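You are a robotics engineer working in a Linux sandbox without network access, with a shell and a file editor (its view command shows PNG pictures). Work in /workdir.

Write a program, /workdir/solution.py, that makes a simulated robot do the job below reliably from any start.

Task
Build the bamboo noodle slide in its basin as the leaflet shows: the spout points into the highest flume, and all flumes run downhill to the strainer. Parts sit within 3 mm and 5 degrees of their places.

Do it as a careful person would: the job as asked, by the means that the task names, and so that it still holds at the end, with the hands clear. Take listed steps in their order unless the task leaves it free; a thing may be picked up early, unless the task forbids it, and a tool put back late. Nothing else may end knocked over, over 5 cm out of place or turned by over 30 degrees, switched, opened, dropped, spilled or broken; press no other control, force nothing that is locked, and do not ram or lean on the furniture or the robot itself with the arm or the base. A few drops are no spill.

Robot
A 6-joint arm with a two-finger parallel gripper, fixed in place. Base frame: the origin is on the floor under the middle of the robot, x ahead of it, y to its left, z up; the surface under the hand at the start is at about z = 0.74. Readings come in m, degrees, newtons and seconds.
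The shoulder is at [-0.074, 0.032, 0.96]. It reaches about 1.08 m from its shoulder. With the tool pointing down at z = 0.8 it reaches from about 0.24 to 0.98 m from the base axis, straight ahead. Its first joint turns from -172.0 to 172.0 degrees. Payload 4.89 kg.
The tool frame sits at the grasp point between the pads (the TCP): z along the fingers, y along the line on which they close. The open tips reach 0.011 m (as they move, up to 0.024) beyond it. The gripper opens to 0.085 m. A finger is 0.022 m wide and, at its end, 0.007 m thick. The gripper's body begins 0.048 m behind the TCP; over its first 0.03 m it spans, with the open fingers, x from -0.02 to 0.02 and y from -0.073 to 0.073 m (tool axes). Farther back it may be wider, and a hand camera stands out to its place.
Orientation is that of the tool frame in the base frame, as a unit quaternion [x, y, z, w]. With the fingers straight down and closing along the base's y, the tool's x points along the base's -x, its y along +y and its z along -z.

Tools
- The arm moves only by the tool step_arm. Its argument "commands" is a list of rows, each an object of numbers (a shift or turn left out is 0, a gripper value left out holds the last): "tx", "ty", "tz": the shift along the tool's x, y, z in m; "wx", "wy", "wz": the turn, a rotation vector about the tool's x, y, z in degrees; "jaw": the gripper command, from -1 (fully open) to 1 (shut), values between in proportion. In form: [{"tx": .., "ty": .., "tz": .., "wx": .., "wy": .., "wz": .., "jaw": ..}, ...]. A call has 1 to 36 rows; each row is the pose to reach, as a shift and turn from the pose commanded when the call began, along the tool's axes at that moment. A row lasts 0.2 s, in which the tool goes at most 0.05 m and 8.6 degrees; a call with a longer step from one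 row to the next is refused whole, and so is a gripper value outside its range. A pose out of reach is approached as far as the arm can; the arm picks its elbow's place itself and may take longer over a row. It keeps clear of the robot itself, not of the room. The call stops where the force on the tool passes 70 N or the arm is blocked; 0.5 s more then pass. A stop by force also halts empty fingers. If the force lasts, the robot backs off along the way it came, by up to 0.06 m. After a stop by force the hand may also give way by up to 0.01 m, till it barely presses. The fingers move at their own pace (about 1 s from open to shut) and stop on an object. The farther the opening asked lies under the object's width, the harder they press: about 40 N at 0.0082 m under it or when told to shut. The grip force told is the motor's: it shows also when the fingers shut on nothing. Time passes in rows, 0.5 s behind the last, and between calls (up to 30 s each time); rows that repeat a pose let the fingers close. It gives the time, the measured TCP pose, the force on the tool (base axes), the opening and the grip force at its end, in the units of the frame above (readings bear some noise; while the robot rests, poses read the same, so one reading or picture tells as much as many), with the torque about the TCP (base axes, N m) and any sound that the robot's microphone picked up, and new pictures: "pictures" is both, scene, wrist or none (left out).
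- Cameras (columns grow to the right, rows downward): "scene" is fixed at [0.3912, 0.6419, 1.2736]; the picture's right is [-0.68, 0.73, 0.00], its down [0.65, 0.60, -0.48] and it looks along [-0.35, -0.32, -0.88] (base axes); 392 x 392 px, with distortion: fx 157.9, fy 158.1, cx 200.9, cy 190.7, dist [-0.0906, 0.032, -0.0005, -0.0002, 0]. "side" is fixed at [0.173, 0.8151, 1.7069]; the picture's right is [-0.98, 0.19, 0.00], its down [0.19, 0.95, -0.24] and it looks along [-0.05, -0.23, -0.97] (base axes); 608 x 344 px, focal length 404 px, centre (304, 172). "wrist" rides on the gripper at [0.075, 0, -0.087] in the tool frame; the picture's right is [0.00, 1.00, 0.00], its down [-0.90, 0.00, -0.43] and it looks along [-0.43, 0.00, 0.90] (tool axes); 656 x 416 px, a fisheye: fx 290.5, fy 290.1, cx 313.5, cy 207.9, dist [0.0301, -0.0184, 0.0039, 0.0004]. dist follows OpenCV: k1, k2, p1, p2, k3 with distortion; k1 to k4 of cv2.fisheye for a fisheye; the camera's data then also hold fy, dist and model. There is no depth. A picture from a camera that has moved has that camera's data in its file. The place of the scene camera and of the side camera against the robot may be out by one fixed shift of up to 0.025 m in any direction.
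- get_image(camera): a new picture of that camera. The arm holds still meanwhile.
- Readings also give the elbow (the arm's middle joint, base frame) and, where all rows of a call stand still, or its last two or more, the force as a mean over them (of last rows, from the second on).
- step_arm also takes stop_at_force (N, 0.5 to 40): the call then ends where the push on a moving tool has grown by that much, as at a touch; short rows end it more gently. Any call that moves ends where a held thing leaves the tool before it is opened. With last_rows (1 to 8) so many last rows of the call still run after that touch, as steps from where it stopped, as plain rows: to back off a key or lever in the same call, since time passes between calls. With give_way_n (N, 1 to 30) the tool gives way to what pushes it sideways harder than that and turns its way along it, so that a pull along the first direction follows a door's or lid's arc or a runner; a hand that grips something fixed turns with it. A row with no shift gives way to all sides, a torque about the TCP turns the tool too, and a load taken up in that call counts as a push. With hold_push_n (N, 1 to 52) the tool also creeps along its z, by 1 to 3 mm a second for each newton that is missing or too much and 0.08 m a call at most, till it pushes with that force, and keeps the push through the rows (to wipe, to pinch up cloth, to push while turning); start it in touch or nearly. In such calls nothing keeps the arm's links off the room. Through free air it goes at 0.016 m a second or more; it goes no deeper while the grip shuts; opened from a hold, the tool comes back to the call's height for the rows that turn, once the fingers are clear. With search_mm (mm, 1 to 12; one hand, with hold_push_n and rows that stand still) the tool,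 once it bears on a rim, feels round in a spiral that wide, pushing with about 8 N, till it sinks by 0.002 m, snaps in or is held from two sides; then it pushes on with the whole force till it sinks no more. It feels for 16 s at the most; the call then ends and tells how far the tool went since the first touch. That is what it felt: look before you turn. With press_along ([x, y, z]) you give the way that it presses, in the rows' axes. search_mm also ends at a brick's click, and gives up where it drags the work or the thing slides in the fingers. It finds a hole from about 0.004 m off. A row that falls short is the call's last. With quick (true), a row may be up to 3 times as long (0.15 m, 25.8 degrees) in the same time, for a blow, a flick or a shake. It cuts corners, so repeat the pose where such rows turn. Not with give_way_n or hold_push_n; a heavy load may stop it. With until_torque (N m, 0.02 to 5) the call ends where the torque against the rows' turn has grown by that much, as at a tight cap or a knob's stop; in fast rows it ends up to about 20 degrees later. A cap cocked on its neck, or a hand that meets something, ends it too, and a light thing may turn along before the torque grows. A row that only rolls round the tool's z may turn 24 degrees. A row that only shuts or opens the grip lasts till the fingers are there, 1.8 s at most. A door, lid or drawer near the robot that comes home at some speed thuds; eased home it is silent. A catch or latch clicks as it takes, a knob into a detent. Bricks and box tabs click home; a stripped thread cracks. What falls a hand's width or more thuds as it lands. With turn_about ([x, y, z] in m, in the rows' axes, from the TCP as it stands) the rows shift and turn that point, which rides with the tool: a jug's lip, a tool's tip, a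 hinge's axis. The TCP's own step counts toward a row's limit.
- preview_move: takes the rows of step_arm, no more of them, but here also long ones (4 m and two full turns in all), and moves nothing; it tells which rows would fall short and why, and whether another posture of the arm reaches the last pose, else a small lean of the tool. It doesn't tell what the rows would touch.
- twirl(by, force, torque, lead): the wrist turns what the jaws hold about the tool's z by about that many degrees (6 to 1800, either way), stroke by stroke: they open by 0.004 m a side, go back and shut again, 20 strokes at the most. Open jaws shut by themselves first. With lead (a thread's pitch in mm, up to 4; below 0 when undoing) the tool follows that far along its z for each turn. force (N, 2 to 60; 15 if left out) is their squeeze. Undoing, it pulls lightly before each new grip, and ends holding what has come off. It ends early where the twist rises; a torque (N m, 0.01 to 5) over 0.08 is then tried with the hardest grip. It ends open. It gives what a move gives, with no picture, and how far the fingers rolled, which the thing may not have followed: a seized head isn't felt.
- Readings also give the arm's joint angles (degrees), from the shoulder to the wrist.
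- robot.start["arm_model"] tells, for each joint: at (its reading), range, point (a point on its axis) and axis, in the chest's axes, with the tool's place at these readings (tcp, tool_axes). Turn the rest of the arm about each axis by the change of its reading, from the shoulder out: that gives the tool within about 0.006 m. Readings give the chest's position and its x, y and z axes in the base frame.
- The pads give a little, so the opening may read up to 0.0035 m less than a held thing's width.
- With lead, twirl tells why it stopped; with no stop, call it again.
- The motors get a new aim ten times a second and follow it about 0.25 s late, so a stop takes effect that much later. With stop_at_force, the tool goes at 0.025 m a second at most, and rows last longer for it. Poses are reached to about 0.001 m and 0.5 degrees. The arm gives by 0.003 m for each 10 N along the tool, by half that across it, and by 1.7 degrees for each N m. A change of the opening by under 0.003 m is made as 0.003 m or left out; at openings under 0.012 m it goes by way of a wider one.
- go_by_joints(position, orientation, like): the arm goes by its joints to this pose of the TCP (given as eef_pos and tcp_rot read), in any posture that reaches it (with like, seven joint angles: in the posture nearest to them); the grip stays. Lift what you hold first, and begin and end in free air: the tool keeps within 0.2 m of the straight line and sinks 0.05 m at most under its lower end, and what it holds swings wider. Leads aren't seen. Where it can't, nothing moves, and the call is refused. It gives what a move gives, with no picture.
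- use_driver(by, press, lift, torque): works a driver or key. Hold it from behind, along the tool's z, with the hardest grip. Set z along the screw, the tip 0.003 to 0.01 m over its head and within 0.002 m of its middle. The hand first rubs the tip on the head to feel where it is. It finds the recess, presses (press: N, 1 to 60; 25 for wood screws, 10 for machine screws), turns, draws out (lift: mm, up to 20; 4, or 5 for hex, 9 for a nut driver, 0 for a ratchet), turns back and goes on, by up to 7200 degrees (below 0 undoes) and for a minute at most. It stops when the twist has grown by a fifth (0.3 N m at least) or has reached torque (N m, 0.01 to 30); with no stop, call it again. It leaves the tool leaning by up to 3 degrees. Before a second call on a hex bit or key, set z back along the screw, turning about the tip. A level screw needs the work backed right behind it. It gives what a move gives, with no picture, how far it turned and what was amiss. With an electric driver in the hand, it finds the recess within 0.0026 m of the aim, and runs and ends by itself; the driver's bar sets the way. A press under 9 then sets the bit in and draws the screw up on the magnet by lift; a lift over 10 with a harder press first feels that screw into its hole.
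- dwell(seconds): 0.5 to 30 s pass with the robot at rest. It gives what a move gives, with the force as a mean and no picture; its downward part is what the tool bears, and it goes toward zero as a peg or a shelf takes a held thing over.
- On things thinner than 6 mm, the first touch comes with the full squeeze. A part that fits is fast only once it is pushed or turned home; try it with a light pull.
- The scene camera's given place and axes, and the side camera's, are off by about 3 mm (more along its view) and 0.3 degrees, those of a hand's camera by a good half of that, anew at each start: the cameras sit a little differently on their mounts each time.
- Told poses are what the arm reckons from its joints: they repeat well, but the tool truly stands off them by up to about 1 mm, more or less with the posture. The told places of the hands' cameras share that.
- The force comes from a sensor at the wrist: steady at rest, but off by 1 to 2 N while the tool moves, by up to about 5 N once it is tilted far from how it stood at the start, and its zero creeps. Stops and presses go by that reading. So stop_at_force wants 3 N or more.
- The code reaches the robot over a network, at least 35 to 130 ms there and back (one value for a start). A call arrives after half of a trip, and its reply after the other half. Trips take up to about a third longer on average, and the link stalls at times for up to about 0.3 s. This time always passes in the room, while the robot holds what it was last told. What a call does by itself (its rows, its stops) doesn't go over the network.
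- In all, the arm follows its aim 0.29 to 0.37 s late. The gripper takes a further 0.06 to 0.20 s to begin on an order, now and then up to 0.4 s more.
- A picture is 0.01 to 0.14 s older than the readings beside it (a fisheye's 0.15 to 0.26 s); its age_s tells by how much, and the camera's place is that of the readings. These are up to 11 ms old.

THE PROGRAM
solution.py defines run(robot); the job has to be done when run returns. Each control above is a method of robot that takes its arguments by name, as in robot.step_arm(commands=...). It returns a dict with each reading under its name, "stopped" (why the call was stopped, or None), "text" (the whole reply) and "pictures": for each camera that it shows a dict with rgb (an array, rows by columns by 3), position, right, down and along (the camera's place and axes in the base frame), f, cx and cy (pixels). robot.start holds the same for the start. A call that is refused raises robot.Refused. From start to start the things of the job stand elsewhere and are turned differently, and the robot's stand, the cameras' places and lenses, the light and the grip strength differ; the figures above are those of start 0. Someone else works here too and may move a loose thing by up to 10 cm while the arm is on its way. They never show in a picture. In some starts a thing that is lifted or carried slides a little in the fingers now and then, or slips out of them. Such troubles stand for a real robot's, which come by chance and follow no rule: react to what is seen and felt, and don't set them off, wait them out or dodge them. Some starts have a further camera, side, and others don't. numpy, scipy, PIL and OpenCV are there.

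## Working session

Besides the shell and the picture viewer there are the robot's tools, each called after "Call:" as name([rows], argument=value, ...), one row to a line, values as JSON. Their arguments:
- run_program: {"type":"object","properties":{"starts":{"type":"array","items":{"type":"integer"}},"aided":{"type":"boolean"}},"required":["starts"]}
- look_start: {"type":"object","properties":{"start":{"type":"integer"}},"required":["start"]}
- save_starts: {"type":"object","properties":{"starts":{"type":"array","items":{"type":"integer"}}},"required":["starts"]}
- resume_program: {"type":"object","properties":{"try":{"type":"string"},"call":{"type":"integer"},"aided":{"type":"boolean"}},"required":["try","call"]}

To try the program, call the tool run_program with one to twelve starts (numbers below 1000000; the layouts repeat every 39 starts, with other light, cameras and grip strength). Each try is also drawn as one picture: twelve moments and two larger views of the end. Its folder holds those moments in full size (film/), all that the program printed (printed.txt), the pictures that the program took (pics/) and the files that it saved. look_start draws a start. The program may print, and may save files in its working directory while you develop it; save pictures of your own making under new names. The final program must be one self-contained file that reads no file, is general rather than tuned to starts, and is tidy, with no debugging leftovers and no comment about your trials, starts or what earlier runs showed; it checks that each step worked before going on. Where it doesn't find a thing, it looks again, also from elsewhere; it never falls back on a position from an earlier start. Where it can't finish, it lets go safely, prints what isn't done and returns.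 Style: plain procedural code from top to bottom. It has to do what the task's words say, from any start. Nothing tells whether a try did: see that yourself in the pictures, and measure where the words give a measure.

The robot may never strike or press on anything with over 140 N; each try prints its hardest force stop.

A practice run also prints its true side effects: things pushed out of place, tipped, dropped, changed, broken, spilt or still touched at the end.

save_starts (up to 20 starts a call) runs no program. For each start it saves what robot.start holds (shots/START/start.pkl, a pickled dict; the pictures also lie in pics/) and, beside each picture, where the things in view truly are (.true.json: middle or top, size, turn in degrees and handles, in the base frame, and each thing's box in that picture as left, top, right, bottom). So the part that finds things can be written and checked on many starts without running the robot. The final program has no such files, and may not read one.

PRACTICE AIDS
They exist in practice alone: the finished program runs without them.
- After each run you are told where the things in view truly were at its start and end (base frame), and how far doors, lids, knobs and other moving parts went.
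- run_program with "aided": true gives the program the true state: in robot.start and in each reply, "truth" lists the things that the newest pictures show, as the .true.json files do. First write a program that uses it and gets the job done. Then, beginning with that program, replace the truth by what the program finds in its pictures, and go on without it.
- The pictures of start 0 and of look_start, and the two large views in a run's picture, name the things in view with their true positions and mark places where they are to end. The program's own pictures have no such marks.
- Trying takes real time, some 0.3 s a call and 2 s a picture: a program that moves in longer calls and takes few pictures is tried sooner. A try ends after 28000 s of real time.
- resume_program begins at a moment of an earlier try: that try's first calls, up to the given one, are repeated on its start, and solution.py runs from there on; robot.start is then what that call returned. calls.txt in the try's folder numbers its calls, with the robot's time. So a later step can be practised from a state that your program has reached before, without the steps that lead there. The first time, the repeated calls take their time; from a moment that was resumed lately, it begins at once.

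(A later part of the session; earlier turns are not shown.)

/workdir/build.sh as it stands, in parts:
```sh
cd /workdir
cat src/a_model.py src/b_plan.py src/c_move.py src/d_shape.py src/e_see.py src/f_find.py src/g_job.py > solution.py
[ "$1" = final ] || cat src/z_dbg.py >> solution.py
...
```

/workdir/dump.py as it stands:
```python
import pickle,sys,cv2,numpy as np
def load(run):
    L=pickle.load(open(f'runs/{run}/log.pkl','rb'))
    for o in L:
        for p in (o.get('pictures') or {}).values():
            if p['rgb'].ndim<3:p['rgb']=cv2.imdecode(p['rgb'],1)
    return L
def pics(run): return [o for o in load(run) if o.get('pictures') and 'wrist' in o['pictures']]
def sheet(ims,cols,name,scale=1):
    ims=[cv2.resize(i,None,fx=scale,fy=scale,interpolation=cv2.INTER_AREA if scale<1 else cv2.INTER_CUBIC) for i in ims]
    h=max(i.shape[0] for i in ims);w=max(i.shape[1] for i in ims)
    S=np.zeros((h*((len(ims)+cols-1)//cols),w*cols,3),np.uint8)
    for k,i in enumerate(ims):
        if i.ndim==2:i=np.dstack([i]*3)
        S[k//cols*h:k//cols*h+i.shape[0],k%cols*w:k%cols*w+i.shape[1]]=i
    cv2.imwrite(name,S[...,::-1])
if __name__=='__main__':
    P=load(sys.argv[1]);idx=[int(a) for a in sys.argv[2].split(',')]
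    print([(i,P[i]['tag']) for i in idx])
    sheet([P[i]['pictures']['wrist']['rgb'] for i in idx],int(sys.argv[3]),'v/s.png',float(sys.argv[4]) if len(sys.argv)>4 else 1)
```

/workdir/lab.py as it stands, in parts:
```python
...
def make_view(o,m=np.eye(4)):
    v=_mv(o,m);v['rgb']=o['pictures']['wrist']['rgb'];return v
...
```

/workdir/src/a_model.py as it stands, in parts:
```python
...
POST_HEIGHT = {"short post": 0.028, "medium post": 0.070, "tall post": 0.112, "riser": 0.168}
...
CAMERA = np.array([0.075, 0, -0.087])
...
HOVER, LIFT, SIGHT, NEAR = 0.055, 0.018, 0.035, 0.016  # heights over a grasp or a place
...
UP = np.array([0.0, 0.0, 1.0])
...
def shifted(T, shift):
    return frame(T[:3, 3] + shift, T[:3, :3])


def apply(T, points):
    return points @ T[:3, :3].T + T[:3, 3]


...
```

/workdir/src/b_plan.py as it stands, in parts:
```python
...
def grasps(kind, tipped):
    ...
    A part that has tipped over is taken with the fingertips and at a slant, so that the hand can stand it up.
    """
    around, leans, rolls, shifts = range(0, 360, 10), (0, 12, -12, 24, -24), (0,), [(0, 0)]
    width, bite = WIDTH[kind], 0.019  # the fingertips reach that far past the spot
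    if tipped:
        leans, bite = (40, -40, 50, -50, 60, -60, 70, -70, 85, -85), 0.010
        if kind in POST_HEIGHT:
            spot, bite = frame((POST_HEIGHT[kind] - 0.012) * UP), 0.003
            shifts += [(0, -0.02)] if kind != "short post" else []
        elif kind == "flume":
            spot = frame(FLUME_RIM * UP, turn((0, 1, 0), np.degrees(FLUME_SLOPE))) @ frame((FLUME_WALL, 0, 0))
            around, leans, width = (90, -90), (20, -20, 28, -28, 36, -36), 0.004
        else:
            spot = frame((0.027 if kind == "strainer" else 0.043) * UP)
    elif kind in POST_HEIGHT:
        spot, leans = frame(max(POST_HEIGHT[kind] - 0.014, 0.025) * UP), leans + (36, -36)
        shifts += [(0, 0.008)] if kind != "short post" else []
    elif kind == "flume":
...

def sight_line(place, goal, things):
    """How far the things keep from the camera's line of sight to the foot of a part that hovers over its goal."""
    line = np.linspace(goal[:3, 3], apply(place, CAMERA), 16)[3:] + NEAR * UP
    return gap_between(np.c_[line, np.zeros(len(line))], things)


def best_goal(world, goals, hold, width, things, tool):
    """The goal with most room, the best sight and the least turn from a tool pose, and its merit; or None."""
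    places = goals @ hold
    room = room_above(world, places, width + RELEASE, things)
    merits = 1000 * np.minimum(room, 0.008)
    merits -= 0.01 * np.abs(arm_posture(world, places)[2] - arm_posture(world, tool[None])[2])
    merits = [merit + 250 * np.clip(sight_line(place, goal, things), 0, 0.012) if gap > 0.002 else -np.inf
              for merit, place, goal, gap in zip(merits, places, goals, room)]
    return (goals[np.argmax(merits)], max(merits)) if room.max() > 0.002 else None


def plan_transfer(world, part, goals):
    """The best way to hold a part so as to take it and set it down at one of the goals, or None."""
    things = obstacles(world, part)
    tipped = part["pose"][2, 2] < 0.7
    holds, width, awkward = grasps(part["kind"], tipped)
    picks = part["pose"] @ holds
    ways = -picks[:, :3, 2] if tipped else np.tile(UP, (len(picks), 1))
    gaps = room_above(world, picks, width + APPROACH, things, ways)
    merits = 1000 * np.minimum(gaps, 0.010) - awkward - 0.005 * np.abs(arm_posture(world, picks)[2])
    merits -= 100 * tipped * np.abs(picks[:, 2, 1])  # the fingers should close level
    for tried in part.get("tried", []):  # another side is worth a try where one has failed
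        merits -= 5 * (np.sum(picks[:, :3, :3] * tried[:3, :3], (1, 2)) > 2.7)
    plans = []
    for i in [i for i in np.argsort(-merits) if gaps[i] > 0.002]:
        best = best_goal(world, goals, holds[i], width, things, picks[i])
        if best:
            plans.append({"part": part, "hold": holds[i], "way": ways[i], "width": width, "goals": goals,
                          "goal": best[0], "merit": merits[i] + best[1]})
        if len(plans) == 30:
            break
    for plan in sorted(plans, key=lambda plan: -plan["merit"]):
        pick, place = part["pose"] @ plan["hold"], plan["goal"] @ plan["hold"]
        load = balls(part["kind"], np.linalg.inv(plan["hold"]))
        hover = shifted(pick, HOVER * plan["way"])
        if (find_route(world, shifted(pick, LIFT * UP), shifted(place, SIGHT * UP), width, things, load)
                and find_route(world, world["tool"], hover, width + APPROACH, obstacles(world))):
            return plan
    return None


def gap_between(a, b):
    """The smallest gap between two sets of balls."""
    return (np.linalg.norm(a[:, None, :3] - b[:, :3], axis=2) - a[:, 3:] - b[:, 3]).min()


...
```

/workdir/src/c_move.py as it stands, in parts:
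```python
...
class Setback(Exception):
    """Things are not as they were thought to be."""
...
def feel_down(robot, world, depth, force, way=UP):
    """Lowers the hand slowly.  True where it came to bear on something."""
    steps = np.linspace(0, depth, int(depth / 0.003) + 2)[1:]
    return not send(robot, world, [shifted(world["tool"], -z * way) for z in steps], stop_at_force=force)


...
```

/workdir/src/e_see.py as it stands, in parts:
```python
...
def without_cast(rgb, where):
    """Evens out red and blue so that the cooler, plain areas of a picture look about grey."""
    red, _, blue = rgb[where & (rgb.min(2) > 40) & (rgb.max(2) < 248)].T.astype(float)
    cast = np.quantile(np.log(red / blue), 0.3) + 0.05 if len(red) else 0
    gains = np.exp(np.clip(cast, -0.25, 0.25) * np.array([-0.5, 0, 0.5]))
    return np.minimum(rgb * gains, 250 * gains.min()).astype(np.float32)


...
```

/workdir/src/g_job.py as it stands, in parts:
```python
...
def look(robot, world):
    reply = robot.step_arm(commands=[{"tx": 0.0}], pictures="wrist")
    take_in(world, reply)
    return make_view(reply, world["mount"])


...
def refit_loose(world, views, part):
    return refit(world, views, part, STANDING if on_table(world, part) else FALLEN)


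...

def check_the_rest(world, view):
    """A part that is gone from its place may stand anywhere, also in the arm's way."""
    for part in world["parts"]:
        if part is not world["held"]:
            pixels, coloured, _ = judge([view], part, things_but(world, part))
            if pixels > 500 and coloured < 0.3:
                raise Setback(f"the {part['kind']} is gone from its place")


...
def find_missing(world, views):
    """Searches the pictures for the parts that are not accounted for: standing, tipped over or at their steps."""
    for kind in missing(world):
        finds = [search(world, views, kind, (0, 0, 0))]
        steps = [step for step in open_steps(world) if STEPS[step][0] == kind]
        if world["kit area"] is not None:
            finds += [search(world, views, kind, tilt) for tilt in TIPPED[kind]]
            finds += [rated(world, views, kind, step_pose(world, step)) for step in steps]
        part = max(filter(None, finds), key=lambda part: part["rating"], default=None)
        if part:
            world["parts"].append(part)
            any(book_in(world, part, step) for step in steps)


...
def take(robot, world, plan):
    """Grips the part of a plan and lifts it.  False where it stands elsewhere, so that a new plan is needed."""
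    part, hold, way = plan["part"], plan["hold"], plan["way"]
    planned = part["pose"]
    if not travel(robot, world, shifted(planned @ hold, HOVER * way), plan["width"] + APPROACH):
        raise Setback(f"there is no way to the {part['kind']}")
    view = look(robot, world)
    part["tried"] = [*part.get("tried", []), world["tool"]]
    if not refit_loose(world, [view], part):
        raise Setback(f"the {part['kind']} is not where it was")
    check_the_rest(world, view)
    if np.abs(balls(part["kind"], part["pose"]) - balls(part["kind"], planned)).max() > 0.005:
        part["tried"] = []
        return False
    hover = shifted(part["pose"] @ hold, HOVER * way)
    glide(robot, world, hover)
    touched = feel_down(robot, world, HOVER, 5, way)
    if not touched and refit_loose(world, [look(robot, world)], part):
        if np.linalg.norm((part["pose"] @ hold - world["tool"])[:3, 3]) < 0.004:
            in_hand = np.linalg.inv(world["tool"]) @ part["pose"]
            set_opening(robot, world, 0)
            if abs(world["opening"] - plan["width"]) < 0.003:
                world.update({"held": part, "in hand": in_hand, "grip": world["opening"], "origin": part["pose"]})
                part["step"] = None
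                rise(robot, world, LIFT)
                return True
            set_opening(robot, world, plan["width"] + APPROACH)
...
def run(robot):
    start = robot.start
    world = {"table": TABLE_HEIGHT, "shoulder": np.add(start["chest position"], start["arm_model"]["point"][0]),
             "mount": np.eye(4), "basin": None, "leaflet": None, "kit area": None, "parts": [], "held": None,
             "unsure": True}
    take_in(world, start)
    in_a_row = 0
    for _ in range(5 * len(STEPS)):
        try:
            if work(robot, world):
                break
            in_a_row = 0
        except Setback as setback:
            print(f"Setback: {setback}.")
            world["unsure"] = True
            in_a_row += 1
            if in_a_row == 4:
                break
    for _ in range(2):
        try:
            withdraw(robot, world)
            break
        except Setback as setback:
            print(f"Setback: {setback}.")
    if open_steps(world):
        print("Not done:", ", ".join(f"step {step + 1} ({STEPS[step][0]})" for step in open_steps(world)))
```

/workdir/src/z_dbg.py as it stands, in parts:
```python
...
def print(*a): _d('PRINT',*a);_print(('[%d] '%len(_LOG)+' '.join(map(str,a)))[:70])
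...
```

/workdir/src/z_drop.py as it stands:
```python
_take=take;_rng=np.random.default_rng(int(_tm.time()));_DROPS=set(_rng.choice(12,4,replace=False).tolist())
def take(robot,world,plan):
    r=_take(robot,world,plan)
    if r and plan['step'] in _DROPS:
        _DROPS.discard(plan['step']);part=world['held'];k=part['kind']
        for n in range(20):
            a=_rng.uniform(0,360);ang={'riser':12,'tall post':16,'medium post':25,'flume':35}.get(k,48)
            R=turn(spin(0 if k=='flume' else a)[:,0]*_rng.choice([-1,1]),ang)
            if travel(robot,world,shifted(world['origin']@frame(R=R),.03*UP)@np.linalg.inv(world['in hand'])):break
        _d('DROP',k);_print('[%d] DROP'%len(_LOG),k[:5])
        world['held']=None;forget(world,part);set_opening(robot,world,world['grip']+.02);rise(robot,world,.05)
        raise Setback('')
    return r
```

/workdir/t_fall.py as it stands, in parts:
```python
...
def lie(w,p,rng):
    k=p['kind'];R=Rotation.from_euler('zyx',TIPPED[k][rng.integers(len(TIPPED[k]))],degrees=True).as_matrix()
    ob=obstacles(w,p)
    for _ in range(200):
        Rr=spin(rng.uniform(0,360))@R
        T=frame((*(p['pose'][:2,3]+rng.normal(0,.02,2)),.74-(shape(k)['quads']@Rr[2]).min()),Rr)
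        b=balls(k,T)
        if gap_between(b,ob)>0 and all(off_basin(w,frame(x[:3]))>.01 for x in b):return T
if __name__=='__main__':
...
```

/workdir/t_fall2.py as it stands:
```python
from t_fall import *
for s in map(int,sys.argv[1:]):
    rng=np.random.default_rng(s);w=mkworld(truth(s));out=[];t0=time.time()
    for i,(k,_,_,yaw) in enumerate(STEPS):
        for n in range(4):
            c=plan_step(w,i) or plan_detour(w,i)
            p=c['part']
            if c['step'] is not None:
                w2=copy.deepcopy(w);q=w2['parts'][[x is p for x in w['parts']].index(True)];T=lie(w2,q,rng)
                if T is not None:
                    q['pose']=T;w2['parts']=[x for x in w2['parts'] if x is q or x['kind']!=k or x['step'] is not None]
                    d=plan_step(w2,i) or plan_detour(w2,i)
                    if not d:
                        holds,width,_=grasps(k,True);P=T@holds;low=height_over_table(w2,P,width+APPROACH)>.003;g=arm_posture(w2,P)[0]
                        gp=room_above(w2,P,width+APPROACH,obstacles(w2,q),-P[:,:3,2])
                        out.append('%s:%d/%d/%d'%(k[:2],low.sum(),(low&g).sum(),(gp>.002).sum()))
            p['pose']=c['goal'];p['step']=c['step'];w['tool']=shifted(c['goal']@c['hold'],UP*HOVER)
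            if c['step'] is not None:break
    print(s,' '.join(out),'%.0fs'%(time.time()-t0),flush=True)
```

View /workdir/v/s.png

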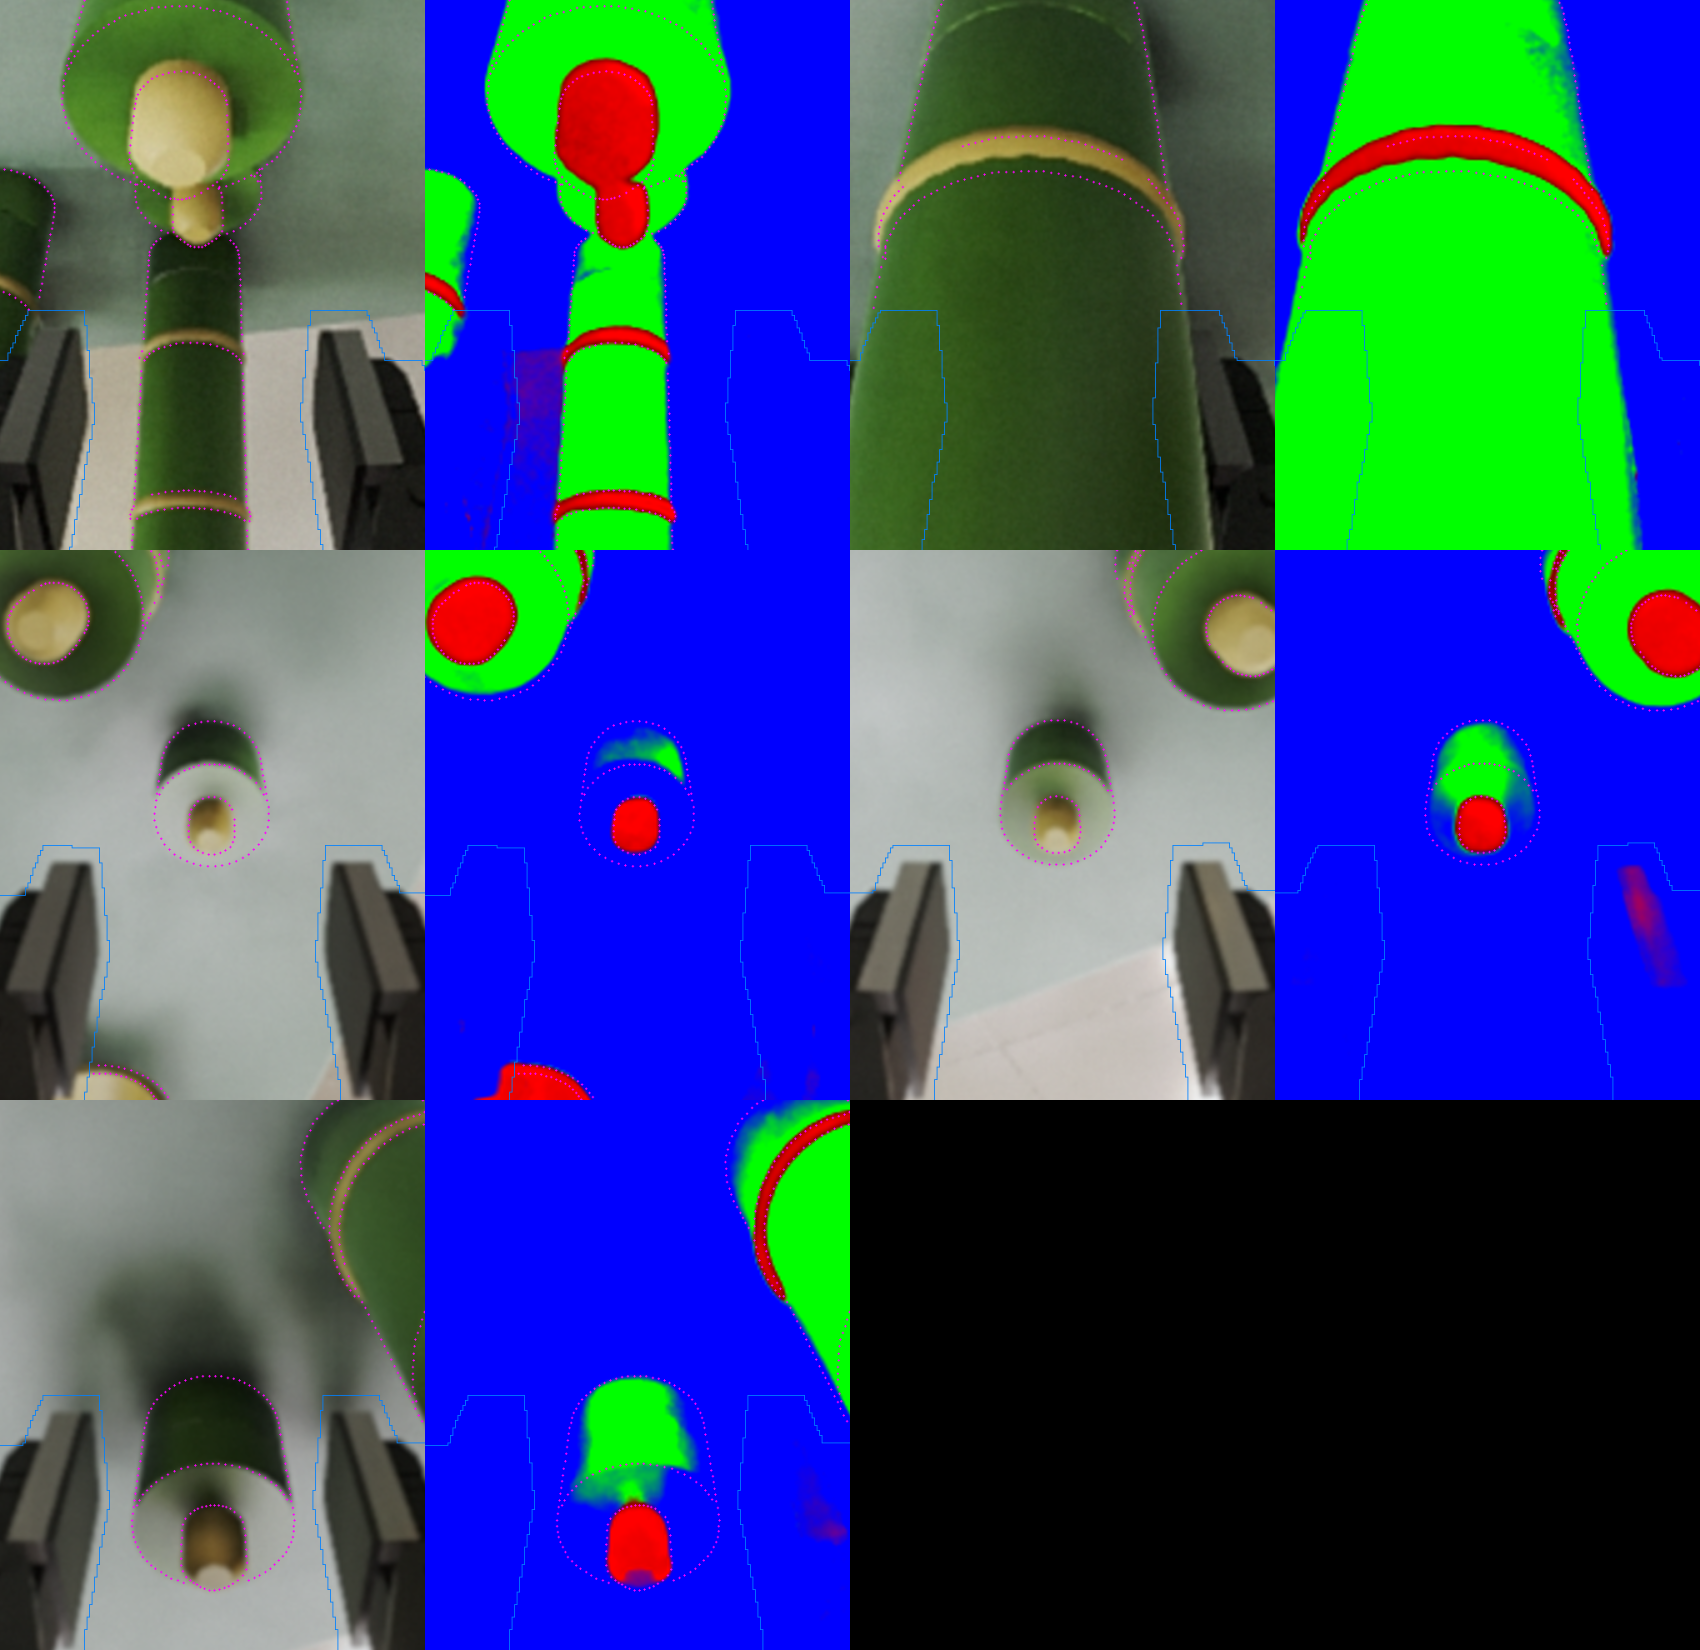

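```bash
cd /workdir; python - <<'E'
from lab import *
L=pickle.load(open('runs/016_start31/log.pkl','rb'))
for i,pts in((46,[(298,186),(300,182),(312,185),(314,181),(328,186),(312,175),(306,174),(290,200)]),(63,[(287,255),(292,240),(300,230),(315,240),(340,250),(315,212),(300,212),(310,200)])):
    o=L[i];p=o['pictures']['wrist'];p['rgb']=cv2.imdecode(p['rgb'],1);v=make_view(o);b=cv2.GaussianBlur(without_cast(p['rgb'],v['free']),(0,0),.7)
    for x,y in pts:
        r,g,bl=np.log((b[y,x]+8)/np.maximum(280-b[y,x],20));print(i,(x,y),b[y,x].round(),'yel %.2f g-r %.2f'%((r+g)/2-bl,g-r),v['likes'][y,x,1].round(2))
E
cat t_rate.py
```

```text
46 (298, 186) [56. 64. 57.] yel 0.06 g-r 0.15 0.0
46 (300, 182) [69. 75. 69.] yel 0.05 g-r 0.10 0.0
46 (312, 185) [25. 36. 23.] yel 0.23 g-r 0.33 0.2
46 (314, 181) [25. 33. 23.] yel 0.20 g-r 0.26 0.08
46 (328, 186) [59. 79. 54.] yel 0.27 g-r 0.36 0.4
46 (312, 175) [63. 74. 65.] yel 0.06 g-r 0.19 0.0
46 (306, 174) [64. 73. 65.] yel 0.07 g-r 0.16 0.0
46 (290, 200) [167. 174. 176.] yel -0.08 g-r 0.10 0.0
63 (287, 255) [62. 72. 65.] yel 0.04 g-r 0.17 0.0
63 (292, 240) [30. 41. 28.] yel 0.23 g-r 0.29 0.2
63 (300, 230) [21. 34. 12.] yel 0.63 g-r 0.42 1.0
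63 (315, 240) [26. 39. 16.] yel 0.57 g-r 0.40 1.0
63 (340, 250) [36. 44. 34.] yel 0.15 g-r 0.20 0.0
63 (315, 212) [37. 43. 35.] yel 0.12 g-r 0.16 0.0
63 (300, 212) [41. 48. 40.] yel 0.11 g-r 0.16 0.0
63 (310, 200) [49. 57. 47.] yel 0.13 g-r 0.17 0.0
from lab import *
import copy,glob
rng=np.random.default_rng(0);R=[]
for run in sys.argv[2:]:
    seen=set()
    for i,o in enumerate(pickle.load(open(f'runs/{run}/log.pkl','rb'))):
        if o['tag'] not in('look<take<transfer','look<transfer'):continue
        key=(o['tag'],tuple(np.round(np.array(o['eef_pos'])*100)))
        if key in seen:continue
        seen.add(key);p=o['pictures']['wrist'];p['rgb']=cv2.imdecode(p['rgb'],1);w=o['world'];v=make_view(o,w['mount']);H=tool_pose(o)
        part=min(w['parts'],key=lambda t:np.linalg.norm(balls(t['kind'],t['pose'])[:,:3]-H[:3,3]+UP*.04,axis=1).min())
        oth=things_but(w,part);p0=part['pose'];t=dict(part);fit([v],[t],oth,(3,3,0,0,0,0 if t['kind'] in ROUND else 3),(5,3,2));j=judge([v],t,oth)
        N=[]
        for d in (.02,.035,.06):
            a=rng.uniform(0,6.3);t={**part,'pose':shifted(p0,d*np.array([np.cos(a),np.sin(a),0]))};fit([v],[t],oth,(10,10,0,0,0,0 if t['kind'] in ROUND else 10),(7,5,3,2))
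            n=judge([v],t,oth)
            if np.linalg.norm((t['pose']-p0)[:3,3])>.004 and n[0]>100:N.append(n)
        R.append((run,i,part['kind'],j,N))
pickle.dump(R,open(sys.argv[1],'wb'))
```

```bash
cd /workdir; python - <<'E'
def sub(p,a,b):
    s=open(p).read();assert s.count(a)==1,(p,a,s.count(a));open(p,'w').write(s.replace(a,b))
B,G='src/b_plan.py','src/g_job.py'
sub(B,'''            shifts += [(0, -0.02)] if kind != "short post" else []
''','''            shifts += [(0, -z) for z in (0.02, 0.045, 0.07) if z < POST_HEIGHT[kind] - 0.03]
''')
sub(B,'''def sight_line(place, goal, things):
    """How far the things keep from the camera's line of sight to the foot of a part that hovers over its goal."""
    line = np.linspace(goal[:3, 3], apply(place, CAMERA), 16)[3:] + NEAR * UP
    return gap_between(np.c_[line, np.zeros(len(line))], things)
''','''def sight(tool, target, things):
    """From 0 to 1: how well the things keep out of the camera's line of sight to a point."""
    line = np.linspace(target, apply(tool, CAMERA), 16)[3:]
    return np.clip(gap_between(np.c_[line, np.zeros(len(line))], things) / 0.012, 0, 1)
''')
sub(B,'''    merits = [merit + 250 * np.clip(sight_line(place, goal, things), 0, 0.012) if gap > 0.002 else -np.inf
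              for merit, place, goal, gap in zip(merits, places, goals, room)]
    return (goals[np.argmax(merits)], max(merits)) if room.max() > 0.002 else None
''','''    merits[room <= 0.002] = -np.inf
    for i in np.flatnonzero(room > 0.002):
        merits[i] += 3 * sight(shifted(places[i], NEAR * UP), goals[i, :3, 3] + NEAR * UP, things)
    return (goals[np.argmax(merits)], merits.max()) if room.max() > 0.002 else None
''')
sub(B,'''    plans = []
    for i in [i for i in np.argsort(-merits)''','''    for i in np.flatnonzero(gaps > 0.002):
        merits[i] += sum(2 * sight(shifted(picks[i], z * ways[i]), picks[i, :3, 3], things) for z in (0, HOVER))
    plans = []
    for i in [i for i in np.argsort(-merits)''')
sub(G,'''    if not refit_loose(world, [view], part):
        raise Setback(f"the {part['kind']} is not where it was")
    check_the_rest(world, view)
''','''    refit_loose(world, [view], part)
    check_parts(world, view)
''')
sub(G,'''    touched = feel_down(robot, world, HOVER, 5, way)
    if not touched and refit_loose(world, [look(robot, world)], part):
        if np''','''    if not feel_down(robot, world, HOVER, 5, way):
        refit_loose(world, [look(robot, world)], part)
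        if np''')
s=open(G).read().replace('check_the_rest','check_parts').replace('in_a_row == 4','in_a_row == 6');open(G,'w').write(s)
sub(G,'''key=lambda part: part["rating"], default=None)''','''key=lambda part: part["rating"] + 0.1 * part["pose"][2, 2], default=None)''')
sub('t_fall.py',"if gap_between(b,ob)>0 and","if cv2.pointPolygonTest(w['kit area'],b[:,:2].mean(0).tolist(),True)>-.015 and gap_between(b,ob)>0 and")
E
(python t_fall2.py 0 1 2 3 8 9 10 11 > /tmp/a0 2>&1 & python t_fall2.py 4 5 6 7 12 13 14 15 > /tmp/a1 2>&1; wait); cat /tmp/a0 /tmp/a1
```

```text
0 sh:17/17/0 fl:5/5/0 me:34/12/0 fl:5/2/0 13s
1 sh:17/17/0 fl:5/0/0 fl:5/0/0 sp:19/8/6 10s
2 sh:17/9/0 me:34/15/0 fl:5/5/0 17s
3 st:42/2/1 fl:5/0/0 11s
8 st:42/10/6 fl:5/0/0 me:34/34/0 fl:5/0/0 sp:19/5/5 12s
9 sh:17/6/0 sh:17/9/0 fl:5/2/0 me:34/34/0 16s
10 sh:17/8/0 fl:5/0/0 me:34/34/0 fl:5/0/0 14s
11 sh:17/9/7 fl:5/0/0 me:34/13/0 fl:5/5/0 fl:5/5/0 sp:19/6/6 18s
4 fl:5/5/0 10s
5 fl:5/0/0 fl:5/0/0 18s
6 sh:17/3/2 sh:17/17/0 fl:5/2/0 fl:5/0/0 fl:5/5/0 12s
7 sh:17/17/3 fl:5/0/0 me:34/7/0 fl:5/5/0 11s
12 st:42/5/1 sh:17/17/0 fl:5/2/0 fl:5/0/0 13s
13 st:42/7/7 sh:17/17/0 fl:5/5/0 16s
14 sh:17/17/0 fl:5/0/0 fl:5/5/0 fl:5/2/0 18s
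15 sh:17/17/6 fl:5/0/0 me:34/22/0 fl:5/2/0 sp:19/4/4 22s
```

```bash
cd /workdir && ls && wc -l src/* && cat build.sh
```

```text
build.sh
dump.py
ev.py
lab.py
mkres.py
mont.py
ov.py
ov2.py
pics
runs
shots
solution.py
src
start0
t_ba.py
t_ba2.py
t_bias.py
t_cal.py
t_col.py
t_col2.py
t_doubt.py
t_fall.py
t_fall2.py
t_find.py
t_find2.py
t_hand.py
t_plan.py
t_rate.py
t_slide.py
t_x.py
t_zoom.py
tab.py
tab2.py
v
vis.py
x1.py
  130 src/a_model.py
  349 src/b_plan.py
   76 src/c_move.py
   86 src/d_shape.py
  222 src/e_see.py
  123 src/f_find.py
  371 src/g_job.py
   82 src/proto.py
   67 src/z_dbg.py
   13 src/z_drop.py
 1519 total
cd /workdir
cat src/a_model.py src/b_plan.py src/c_move.py src/d_shape.py src/e_see.py src/f_find.py src/g_job.py > solution.py
[ "$1" = final ] || cat src/z_dbg.py >> solution.py
[ "$1" = drop ] && cat src/z_drop.py >> solution.py
python -c "import solution"
```

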